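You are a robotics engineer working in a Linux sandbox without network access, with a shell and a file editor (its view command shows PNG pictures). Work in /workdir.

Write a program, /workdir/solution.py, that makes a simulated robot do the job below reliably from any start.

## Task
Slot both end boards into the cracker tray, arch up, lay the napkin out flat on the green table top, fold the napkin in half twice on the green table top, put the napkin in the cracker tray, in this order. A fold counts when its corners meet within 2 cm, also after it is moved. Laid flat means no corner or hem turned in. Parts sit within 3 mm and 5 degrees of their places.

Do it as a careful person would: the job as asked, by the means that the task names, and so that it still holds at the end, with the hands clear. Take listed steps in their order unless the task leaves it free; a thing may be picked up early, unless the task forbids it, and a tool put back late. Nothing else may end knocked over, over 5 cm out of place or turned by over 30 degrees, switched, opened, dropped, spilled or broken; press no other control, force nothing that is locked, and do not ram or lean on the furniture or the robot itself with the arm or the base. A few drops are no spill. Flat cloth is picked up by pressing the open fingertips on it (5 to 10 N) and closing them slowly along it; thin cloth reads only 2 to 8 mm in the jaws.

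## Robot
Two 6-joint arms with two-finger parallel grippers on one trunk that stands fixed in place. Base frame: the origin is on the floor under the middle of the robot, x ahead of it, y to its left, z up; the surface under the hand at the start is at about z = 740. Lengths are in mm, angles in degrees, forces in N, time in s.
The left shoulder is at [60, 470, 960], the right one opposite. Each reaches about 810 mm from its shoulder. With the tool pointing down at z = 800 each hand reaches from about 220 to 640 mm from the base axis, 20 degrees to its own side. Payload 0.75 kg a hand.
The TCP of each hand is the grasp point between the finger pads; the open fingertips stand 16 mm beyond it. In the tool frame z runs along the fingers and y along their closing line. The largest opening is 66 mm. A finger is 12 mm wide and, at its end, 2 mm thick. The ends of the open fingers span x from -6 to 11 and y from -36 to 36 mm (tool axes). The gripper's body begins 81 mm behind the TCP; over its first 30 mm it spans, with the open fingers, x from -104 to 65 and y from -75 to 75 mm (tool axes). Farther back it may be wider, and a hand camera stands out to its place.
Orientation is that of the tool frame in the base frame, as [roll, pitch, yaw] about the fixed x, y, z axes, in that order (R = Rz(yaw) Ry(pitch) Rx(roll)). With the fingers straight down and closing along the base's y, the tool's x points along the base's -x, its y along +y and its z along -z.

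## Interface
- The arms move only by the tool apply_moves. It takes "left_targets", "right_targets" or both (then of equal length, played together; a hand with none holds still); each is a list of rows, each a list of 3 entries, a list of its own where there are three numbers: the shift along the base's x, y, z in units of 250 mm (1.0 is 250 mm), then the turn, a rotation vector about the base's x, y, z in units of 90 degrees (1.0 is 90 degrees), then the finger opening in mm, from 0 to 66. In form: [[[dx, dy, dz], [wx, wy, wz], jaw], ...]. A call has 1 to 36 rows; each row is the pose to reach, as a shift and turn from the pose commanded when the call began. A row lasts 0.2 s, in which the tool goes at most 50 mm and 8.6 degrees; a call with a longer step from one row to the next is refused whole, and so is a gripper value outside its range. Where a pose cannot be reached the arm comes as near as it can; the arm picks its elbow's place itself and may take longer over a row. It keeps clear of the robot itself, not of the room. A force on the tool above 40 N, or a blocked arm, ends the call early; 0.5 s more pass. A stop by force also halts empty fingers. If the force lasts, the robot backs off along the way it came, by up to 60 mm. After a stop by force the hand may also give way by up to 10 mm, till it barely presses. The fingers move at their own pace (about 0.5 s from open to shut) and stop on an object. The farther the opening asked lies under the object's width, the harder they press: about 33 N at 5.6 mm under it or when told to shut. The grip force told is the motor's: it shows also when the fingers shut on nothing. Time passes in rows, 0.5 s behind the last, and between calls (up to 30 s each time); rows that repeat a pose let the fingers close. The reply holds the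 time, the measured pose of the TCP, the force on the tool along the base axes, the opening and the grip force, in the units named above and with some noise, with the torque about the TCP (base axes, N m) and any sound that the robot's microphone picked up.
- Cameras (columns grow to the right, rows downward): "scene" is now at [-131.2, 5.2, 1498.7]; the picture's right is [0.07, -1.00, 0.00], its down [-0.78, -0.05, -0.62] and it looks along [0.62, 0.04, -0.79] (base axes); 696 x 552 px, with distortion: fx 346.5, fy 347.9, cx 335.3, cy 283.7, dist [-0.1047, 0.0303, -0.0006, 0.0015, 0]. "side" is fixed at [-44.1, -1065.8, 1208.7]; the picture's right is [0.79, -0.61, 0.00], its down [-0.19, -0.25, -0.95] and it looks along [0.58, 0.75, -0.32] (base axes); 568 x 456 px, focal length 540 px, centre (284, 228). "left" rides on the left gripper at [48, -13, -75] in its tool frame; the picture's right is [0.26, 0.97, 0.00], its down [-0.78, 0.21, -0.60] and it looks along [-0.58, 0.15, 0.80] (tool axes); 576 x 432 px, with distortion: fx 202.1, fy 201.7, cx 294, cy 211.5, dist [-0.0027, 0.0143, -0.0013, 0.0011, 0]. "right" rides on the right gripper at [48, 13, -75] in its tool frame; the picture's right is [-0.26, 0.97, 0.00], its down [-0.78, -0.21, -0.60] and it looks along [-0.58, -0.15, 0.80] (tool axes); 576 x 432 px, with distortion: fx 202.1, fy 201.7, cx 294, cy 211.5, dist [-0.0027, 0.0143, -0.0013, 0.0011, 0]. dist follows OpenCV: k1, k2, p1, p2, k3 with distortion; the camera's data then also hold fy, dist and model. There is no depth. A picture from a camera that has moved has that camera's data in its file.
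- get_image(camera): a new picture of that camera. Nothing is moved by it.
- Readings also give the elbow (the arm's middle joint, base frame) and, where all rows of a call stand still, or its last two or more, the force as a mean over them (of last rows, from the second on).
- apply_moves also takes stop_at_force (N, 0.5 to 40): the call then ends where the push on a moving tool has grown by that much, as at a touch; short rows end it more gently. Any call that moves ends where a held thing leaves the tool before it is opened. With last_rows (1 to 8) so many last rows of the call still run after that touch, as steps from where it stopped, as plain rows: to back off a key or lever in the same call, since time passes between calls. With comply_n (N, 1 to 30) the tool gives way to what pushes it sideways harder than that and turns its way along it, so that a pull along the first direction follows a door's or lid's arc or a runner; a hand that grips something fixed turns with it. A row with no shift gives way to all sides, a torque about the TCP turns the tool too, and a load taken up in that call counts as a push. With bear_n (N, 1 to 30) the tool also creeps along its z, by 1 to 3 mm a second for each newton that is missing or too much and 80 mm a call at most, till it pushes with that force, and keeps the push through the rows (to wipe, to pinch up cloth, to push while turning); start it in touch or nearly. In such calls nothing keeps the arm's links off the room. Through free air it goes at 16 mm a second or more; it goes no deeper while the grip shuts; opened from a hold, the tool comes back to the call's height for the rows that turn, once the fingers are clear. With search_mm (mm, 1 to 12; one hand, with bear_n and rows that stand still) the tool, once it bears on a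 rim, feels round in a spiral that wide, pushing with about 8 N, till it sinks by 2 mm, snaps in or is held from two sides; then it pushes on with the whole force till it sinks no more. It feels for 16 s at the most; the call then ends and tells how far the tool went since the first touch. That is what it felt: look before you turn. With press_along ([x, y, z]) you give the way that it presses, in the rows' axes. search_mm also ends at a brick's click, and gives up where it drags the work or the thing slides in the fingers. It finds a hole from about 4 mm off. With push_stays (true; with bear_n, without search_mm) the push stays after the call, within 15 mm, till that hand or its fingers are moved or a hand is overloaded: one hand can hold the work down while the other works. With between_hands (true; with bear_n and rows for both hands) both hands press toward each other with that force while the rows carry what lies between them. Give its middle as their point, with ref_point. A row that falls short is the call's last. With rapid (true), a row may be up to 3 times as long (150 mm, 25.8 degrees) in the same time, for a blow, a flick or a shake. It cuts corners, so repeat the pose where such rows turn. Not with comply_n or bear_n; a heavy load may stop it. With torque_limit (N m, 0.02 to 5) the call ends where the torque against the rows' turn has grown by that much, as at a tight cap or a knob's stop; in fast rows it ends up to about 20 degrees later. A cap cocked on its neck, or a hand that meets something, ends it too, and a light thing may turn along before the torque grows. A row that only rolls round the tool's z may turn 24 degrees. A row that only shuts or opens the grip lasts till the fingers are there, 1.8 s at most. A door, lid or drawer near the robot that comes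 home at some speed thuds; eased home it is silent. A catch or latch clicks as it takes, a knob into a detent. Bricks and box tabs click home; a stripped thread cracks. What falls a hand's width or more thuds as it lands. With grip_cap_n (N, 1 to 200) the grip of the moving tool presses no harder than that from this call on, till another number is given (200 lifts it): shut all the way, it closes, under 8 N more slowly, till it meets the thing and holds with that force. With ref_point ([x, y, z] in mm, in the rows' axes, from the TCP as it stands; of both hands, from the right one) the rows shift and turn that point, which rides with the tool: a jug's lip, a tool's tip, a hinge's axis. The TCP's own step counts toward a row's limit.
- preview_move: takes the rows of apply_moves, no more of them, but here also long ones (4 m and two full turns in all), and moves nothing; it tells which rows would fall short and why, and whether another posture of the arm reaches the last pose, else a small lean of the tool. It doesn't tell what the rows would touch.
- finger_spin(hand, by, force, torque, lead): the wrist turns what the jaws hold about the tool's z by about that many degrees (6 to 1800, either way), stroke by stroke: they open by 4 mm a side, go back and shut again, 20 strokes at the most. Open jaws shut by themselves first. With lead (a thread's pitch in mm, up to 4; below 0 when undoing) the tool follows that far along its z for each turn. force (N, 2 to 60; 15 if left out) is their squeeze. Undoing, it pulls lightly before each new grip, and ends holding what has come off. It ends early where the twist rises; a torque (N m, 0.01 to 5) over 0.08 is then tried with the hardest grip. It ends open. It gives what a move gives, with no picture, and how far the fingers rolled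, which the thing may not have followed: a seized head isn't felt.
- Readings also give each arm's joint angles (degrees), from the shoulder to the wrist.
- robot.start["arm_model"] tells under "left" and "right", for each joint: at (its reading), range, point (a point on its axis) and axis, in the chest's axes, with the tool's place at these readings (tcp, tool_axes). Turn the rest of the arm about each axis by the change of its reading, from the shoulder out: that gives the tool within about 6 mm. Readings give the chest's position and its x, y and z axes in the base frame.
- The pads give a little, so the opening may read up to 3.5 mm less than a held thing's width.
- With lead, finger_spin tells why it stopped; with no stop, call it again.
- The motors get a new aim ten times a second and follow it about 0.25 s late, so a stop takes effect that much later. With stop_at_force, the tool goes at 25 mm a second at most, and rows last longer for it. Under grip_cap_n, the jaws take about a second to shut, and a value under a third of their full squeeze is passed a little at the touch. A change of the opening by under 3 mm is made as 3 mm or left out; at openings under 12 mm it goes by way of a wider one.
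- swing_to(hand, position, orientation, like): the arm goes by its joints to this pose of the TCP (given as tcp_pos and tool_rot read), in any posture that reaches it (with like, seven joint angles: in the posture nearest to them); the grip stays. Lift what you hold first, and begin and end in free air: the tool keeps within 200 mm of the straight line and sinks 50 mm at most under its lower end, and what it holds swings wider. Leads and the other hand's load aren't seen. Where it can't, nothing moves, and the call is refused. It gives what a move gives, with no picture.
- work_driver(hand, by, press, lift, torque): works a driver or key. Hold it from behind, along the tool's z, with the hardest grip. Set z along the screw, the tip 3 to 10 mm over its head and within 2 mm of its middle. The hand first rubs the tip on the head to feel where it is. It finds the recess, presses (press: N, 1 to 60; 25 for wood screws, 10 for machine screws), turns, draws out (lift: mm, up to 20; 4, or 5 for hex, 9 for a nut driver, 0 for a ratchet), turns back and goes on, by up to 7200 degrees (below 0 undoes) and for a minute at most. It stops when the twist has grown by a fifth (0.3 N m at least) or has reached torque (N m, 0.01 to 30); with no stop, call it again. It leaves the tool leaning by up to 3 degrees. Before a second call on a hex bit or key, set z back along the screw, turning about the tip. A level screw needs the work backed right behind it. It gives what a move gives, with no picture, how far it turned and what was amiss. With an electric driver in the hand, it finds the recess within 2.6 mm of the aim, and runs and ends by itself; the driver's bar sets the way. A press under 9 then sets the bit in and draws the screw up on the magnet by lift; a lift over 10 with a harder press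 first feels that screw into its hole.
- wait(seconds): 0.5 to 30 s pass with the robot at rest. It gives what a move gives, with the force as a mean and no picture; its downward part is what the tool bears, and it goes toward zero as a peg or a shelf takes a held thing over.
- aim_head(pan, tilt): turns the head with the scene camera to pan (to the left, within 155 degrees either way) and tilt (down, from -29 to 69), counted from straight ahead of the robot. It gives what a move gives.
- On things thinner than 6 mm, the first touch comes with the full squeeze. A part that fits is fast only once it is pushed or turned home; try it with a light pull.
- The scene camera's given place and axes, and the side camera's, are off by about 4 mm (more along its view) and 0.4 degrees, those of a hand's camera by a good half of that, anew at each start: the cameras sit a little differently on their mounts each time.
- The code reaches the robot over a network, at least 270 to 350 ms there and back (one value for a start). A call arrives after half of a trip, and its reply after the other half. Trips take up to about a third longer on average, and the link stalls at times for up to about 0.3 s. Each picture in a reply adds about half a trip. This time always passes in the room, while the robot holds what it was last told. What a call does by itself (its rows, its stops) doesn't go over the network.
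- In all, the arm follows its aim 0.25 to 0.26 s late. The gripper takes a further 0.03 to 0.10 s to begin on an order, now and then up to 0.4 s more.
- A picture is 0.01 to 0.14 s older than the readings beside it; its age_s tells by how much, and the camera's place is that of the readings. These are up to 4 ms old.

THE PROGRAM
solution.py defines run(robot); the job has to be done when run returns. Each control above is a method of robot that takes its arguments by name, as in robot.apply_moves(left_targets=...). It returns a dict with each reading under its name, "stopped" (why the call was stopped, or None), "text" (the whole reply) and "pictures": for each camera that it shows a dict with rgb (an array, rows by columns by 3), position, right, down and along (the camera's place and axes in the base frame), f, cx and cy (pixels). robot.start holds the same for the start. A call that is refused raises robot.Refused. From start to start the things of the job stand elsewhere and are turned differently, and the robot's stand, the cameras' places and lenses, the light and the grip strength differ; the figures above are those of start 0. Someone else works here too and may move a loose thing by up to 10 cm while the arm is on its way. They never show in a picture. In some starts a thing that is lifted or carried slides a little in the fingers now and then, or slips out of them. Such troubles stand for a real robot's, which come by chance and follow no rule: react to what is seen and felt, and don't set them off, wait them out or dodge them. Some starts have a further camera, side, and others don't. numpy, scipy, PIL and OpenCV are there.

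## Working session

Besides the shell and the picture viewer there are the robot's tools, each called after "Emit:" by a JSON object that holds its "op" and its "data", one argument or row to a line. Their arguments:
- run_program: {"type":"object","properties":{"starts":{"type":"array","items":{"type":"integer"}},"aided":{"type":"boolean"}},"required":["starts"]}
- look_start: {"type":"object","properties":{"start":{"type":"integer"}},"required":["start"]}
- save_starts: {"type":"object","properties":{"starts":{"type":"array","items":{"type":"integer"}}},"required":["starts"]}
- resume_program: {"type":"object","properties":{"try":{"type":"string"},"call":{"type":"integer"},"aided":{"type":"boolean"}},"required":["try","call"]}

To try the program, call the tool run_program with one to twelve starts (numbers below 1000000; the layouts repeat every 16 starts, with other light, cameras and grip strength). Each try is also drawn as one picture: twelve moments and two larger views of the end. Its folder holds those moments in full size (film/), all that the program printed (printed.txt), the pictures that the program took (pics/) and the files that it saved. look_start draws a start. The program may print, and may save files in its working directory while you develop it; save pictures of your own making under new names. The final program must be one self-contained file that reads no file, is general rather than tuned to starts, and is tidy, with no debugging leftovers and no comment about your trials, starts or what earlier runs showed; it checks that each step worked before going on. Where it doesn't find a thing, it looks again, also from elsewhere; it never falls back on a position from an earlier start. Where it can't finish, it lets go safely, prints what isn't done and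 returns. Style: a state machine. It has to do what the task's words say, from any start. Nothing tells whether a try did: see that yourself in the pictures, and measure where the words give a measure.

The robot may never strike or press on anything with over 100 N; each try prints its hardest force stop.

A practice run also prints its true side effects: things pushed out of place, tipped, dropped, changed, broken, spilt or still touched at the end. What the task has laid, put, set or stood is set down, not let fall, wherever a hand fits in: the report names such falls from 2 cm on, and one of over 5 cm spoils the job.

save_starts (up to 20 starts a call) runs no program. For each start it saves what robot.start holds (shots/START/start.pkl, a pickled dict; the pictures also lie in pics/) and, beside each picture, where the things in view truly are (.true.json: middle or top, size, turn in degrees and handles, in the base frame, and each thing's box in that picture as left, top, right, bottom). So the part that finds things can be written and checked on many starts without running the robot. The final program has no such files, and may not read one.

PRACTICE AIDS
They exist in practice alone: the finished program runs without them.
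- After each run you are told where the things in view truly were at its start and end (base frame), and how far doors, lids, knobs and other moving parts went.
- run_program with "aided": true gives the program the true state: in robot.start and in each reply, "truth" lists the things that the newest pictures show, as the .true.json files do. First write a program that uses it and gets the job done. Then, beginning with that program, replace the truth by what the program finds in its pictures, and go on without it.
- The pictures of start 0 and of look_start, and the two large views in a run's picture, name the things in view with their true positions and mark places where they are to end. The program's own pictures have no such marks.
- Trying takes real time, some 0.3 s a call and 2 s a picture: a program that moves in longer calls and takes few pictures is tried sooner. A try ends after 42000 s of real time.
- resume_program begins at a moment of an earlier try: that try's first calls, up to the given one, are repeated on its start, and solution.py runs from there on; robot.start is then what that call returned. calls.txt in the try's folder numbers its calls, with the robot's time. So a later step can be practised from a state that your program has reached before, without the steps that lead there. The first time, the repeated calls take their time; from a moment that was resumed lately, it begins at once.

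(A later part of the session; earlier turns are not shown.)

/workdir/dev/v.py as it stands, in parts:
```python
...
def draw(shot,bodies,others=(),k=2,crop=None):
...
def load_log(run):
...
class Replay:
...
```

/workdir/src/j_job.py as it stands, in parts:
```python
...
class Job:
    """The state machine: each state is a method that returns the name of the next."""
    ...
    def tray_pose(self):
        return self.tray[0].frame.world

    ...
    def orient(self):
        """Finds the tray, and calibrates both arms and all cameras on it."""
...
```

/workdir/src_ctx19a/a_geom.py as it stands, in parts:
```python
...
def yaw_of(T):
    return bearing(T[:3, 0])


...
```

View /workdir/v/a.png

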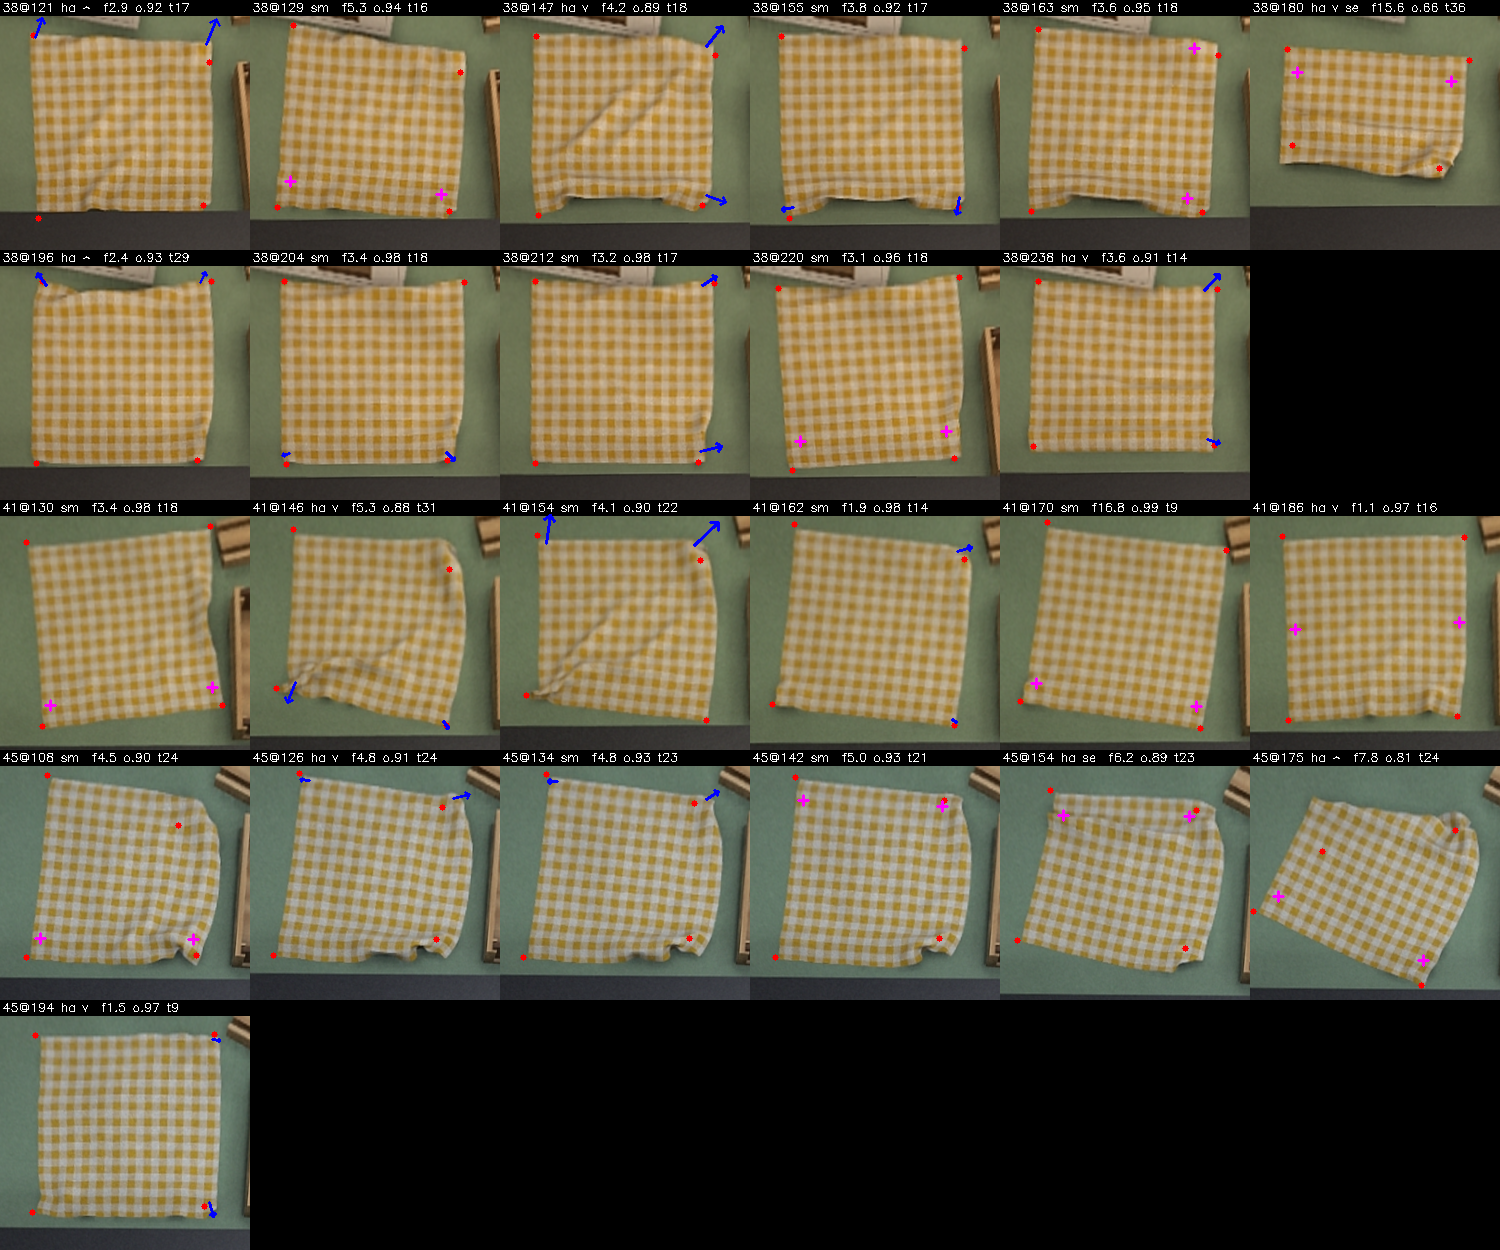

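```bash
cd /workdir/dev; cat > t74.py <<'E'
from v import *
import sys
L=load_log('061_start42'); R=Replay(L,0); J=Job(R); ims=[]
f0=fit
def spy(shots,bodies,*a,**k):
    r=f0(shots,bodies,*a,**k)
    if k.get('outline')==(40, 30, 20, 10, 5) or len(shots)>1:
        print('scores',r.round(2),shots[0].table_rgb)
        if len(shots)==1 and len(ims)<8: ims.append(cv2.resize(draw(shots[0],bodies,k=1),(500,380)))
    return r
fit=spy
try: print(J.orient())
except Setback as e: print(e, J.tray_pose[:3,3],yaw_of(J.tray_pose))
ims+=[ims[0]*0]*(-len(ims)%3); cv2.imwrite('/workdir/v/a.png',np.vstack([np.hstack(ims[k:k+3]) for k in range(0,len(ims),3)]))
E
python3 t74.py; sed -n 110,289p ../src/b_fit.py
```

```text
the views of the tray do not agree [ 349.25 -331.71  740.  ] 86.23976441189579

def box(xs, ys, zs):
    return np.array([[x, y, z] for x in xs for y in ys for z in zs], float)


class Solid:
    """A union of convex parts, with points spread along its edges."""

    def __init__(self, parts, pitch=5.0, above=-np.inf):
        self.parts, self.planes, ends = parts, [], []
        for part in parts:
            hull = spatial.ConvexHull(part)
            self.planes.append(np.unique(hull.equations.round(6), axis=0))
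            for i, others in enumerate(hull.neighbors):
                for j in others:
                    if j > i and hull.equations[i, :3] @ hull.equations[j, :3] < 0.995:
                        ends.append(part[np.intersect1d(hull.simplices[i], hull.simplices[j])])
        points, along = [], []
        for a, b in ends:
            length = np.linalg.norm(b - a)
            count = max(int(length / pitch), 2 if length > 7 else 1)
            points += [a + (b - a) * (k + 0.5) / count for k in range(count)]
            along += [unit(b - a)] * count
        points, along = np.array(points), np.array(along)
        first = np.array([unit(np.cross(a, [0.31, 0.57, 0.76])) for a in along])
        filled = sum(self.distance(points + 0.2 * (math.cos(a) * first + math.sin(a) * np.cross(along, first))) < 0
                     for a in np.arange(48) * math.pi / 24 + 0.01) / 48
        ridge = (filled < 0.485) & (points[:, 2] > above)
        self.points, self.along = points[ridge], along[ridge]

    def distance(self, points):
        """How far, at least, each point lies outside the solid."""
        return np.min([(points @ p[:, :3].T + p[:, 3]).max(axis=1) for p in self.planes], axis=0)

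    def depth(self, eye, rays):
        """For each ray the multiple of it at which it enters the solid (inf where it misses)."""
        nearest = np.full(len(rays), np.inf)
        for planes in self.planes:
            rate = rays @ planes[:, :3].T
            rate[np.abs(rate) < 1e-9] = 1e-9
            cross = -(planes[:, :3] @ eye + planes[:, 3]) / rate
            enter = np.where(rate < 0, cross, 0).max(axis=1)
            leave = np.where(rate > 0, cross, np.inf).min(axis=1)
            nearest = np.where(enter < leave, np.minimum(nearest, enter), nearest)
        return nearest


class Body:
    """A solid at a frame."""

    def __init__(self, solid, frame):
        self.solid, self.frame = solid, frame

    def depth(self, eye, rays):
        back = inverse(self.frame.world)
        return self.solid.depth(apply(back, eye), rays @ back[:3, :3].T)

    def clearance(self, points):
        return self.solid.distance(apply(inverse(self.frame.world), points)).min()


class Edges:
    """The edge points of a body that one picture can show, and where the picture has them."""

    def __init__(self, shot, body, scene):
        self.shot, self.body = shot, body
        T, camera = body.frame.world, shot.frame.world
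        points, eye = apply(T, body.solid.points), camera[:3, 3]
        along = body.solid.along @ T[:3, :3].T
        rays, at = points - eye, shot.pixels(points)
        tangent = shot.pixels(points + along) - at
        stretch = np.linalg.norm(tangent, axis=1)
        keep = (rays @ camera[:3, 2] > 15) & shot.clear(at[None])[0]
        keep &= stretch > 0.25 * shot.focal[0] / np.linalg.norm(rays, axis=1)
        keep &= np.min([b.depth(eye, rays) for b in scene], axis=0) > 1 - 0.6 / np.linalg.norm(rays, axis=1)
        self.local, self.at = body.solid.points[keep], at[keep]
        self.tangent = tangent[keep] / stretch[keep, None]
        self.normal = self.tangent[:, ::-1] * [1, -1]
        self.density = np.minimum(stretch[keep] * 2.5, 1.0)
        self.scene, self.found, self.weight = scene, self.at, np.zeros(len(self.at))

    def profiles(self, image, steps):
        spots = self.at[:, None] + steps[None, :, None] * self.normal[:, None]
        values = sum(self.shot.sample(image, spots + k * self.tangent[:, None]) for k in (-1, 0, 1)) / 3
        return values, self.shot.clear(spots)

    def seek_outline(self, reach, likeness):
        """Finds where the outline leaves the body's colour."""
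        eye = self.shot.frame.world[:3, 3]
        free = [np.isinf(np.min([b.depth(eye, self.shot.rays(self.at + side * 2.0 * self.normal))
                                 for b in self.scene], axis=0)) for side in (1, -1)]
        self.normal = self.normal * np.where(free[0], 1, -1)[:, None]
        steps = np.arange(-reach - 3, reach + 3.1)
        values, clear = self.profiles(likeness, steps)
        drop = ndimage.correlate1d(values, np.array([1, 1, 1, 0, -1, -1, -1]) / 3, axis=1)
        drop = np.where(ndimage.minimum_filter1d(clear, 7, axis=1), drop, 0)[:, 3:-3]
        best = np.argmax(drop * (1 - 0.4 * (steps[3:-3] / reach) ** 2), axis=1)
        self.found = self.at + steps[3:-3][best, None] * self.normal
        self.weight = (free[0] != free[1]) * (drop[np.arange(len(best)), best] > 0.35) * self.density

    def seek_edge(self, reach):
        """Finds the nearest clear step in colour or brightness."""
        steps = np.arange(-reach - 1.0, reach + 1.01, 0.5)
        values, clear = self.profiles(self.shot.smooth, steps)
        step = (values[:, 2:] - values[:, :-2]) / (np.median(values[..., 1], axis=1)[:, None, None] + 30)
        size = np.sqrt(step.mean(axis=2) ** 2 + 4 * (step[..., 0] - step[..., 1]) ** 2)
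        left, mid, right = size[:, :-2], size[:, 1:-1], size[:, 2:]
        peak = (mid > left) & (mid >= right) & ndimage.minimum_filter1d(clear, 5, axis=1)[:, 2:-2]
        offset = steps[2:-2] + 0.25 * (right - left) / np.maximum(2 * mid - left - right, 1e-6)
        score = np.where(peak, np.sqrt(mid) / (1 + (offset / (0.6 * reach)) ** 2), 0)
        rows, best = np.arange(len(score)), np.argmax(score, axis=1)
        self.found = self.at + np.where(peak, offset, 0)[rows, best, None] * self.normal
        self.weight = peak[rows, best] * np.clip((mid[rows, best] - 0.015) / 0.05, 0, 1) * self.density

    def misses(self):
        at = self.shot.pixels(apply(self.body.frame.world, self.local))
        return np.sum((at - self.found) * self.normal, axis=1)

    def agreement(self, within=0.8):
        """The share of the edge points that the picture confirms."""
        hit = (self.weight > 0.3 * self.density) & (np.abs(self.misses()) < within)
        return float(np.sum(hit * self.density) / max(np.sum(self.density), 12.0))

    def slopes(self, plays):
        """How the misses change with the plays."""
        points = apply(self.body.frame.world, self.local)
        at = self.shot.pixels(points)
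        pull = np.stack([np.sum((self.shot.pixels(points + 0.1 * e) - at) * self.normal, axis=1) / 0.1
                         for e in np.eye(3)], axis=1)
        J = np.zeros((len(points), 6 * len(plays)))
        for sign, chain in ((1, self.body.frame.chain()), (-1, self.shot.frame.chain())):
            for frame in chain:
                k, T = 6 * plays.index(frame.play), frame.world
                J[:, k:k + 3] += sign * pull @ T[:3, :3] @ turn(frame.play.change[3:]).T
                J[:, k + 3:k + 6] += sign * np.radians(np.cross(points - T[:3, 3], pull) @ T[:3, :3])
        return J


def adjust(measures, scale):
    """Takes up the plays so that the measures' misses (of about this size in pixels) get least."""
    plays = list(dict.fromkeys(f.play for m in measures for f in m.shot.frame.chain() + m.body.frame.chain()))
    if not plays:
        return
    prior = 1 / np.concatenate([p.spread for p in plays]) ** 2
    for _ in range(4):
        H, g = np.diag(prior), prior * np.concatenate([p.change for p in plays])
        for measure in measures:
            miss, J = measure.misses(), measure.slopes(plays)
            weight = measure.weight / (1 + (miss / scale) ** 2) ** 2 / (1.5 * scale) ** 2
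            H, g = H + J.T @ (J * weight[:, None]), g + J.T @ (weight * miss)
        doubt = np.linalg.inv(H)
        for play, step, error in zip(plays, (doubt @ g).reshape(-1, 6), np.sqrt(np.diag(doubt)).reshape(-1, 6)):
            play.change, play.error = play.change - step, error


def wood_likeness(shot):
    return np.clip((shot.red - 0.10) / 0.18, 0, 1)


def board_likeness(shot):
    return wood_likeness(shot) * np.clip((0.8 - shot.light) / 0.25, 0, 1)


def finger_likeness(shot):
    return np.clip((0.62 - shot.light) / 0.25, 0, 1)


def fit(shots, bodies, others=(), outline=(), edge=(3, 2, 1.5), likeness=wood_likeness):
    """Fits the bodies to the pictures: first by their outlines, then by all edges, within these reaches."""
    scene, measures = list(bodies) + list(others), []
    for coarse, reach in [(True, r) for r in outline] + [(False, r) for r in edge]:
        measures = [m for m in (Edges(s, b, scene) for s in shots for b in bodies) if len(m.at)]
        for measure in measures:
            if coarse:
                measure.seek_outline(reach, likeness(measure.shot))
            else:
                measure.seek_edge(reach)
        adjust(measures, reach * (0.6 if coarse else 0.4))
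    found = {(m.shot, m.body): m.agreement() for m in measures}
    return np.array([[found.get((s, b), 0.0) for b in bodies] for s in shots])Traceback (most recent call last):
  File "/workdir/dev/t74.py", line 14, in <module>
    ims+=[ims[0]*0]*(-len(ims)%3); cv2.imwrite('/workdir/v/a.png',np.vstack([np.hstack(ims[k:k+3]) for k in range(0,len(ims),3)]))
          ~~~^^^
IndexError: list index out of range
```

View /workdir/v/a.png

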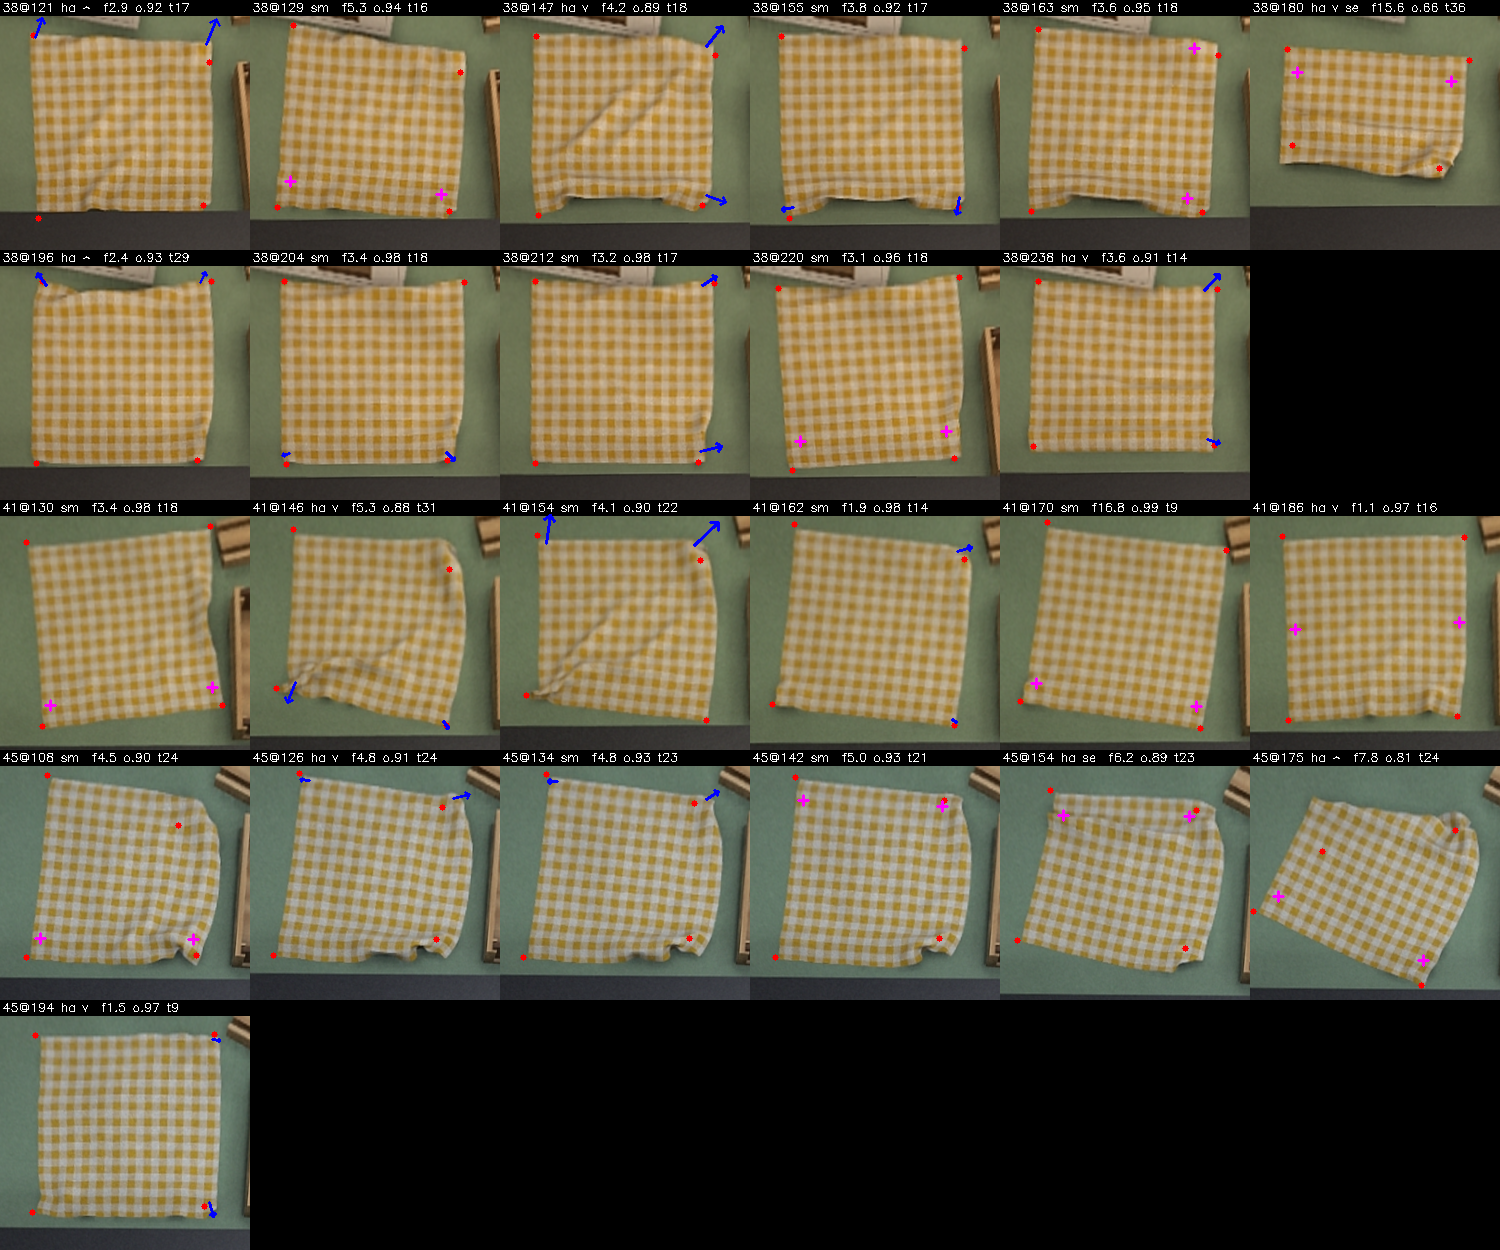

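```bash
cd /workdir; cat dev/t74.py; wc -l src/*.py
```

```text
from v import *
import sys
L=load_log('061_start42'); R=Replay(L,0); J=Job(R); ims=[]
f0=fit
def spy(shots,bodies,*a,**k):
    r=f0(shots,bodies,*a,**k)
    if k.get('outline')==(40, 30, 20, 10, 5) or len(shots)>1:
        print('scores',r.round(2),shots[0].table_rgb)
        if len(shots)==1 and len(ims)<8: ims.append(cv2.resize(draw(shots[0],bodies,k=1),(500,380)))
    return r
fit=spy
try: print(J.orient())
except Setback as e: print(e, J.tray_pose[:3,3],yaw_of(J.tray_pose))
ims+=[ims[0]*0]*(-len(ims)%3); cv2.imwrite('/workdir/v/a.png',np.vstack([np.hstack(ims[k:k+3]) for k in range(0,len(ims),3)]))
   122 src/a_geom.py
   289 src/b_fit.py
   273 src/c_robot.py
   214 src/d_survey.py
   214 src/e_reach.py
   222 src/f_boards.py
   181 src/g_cloth.py
   391 src/h_plans.py
   172 src/i_hands.py
   346 src/j_job.py
  2424 total
```

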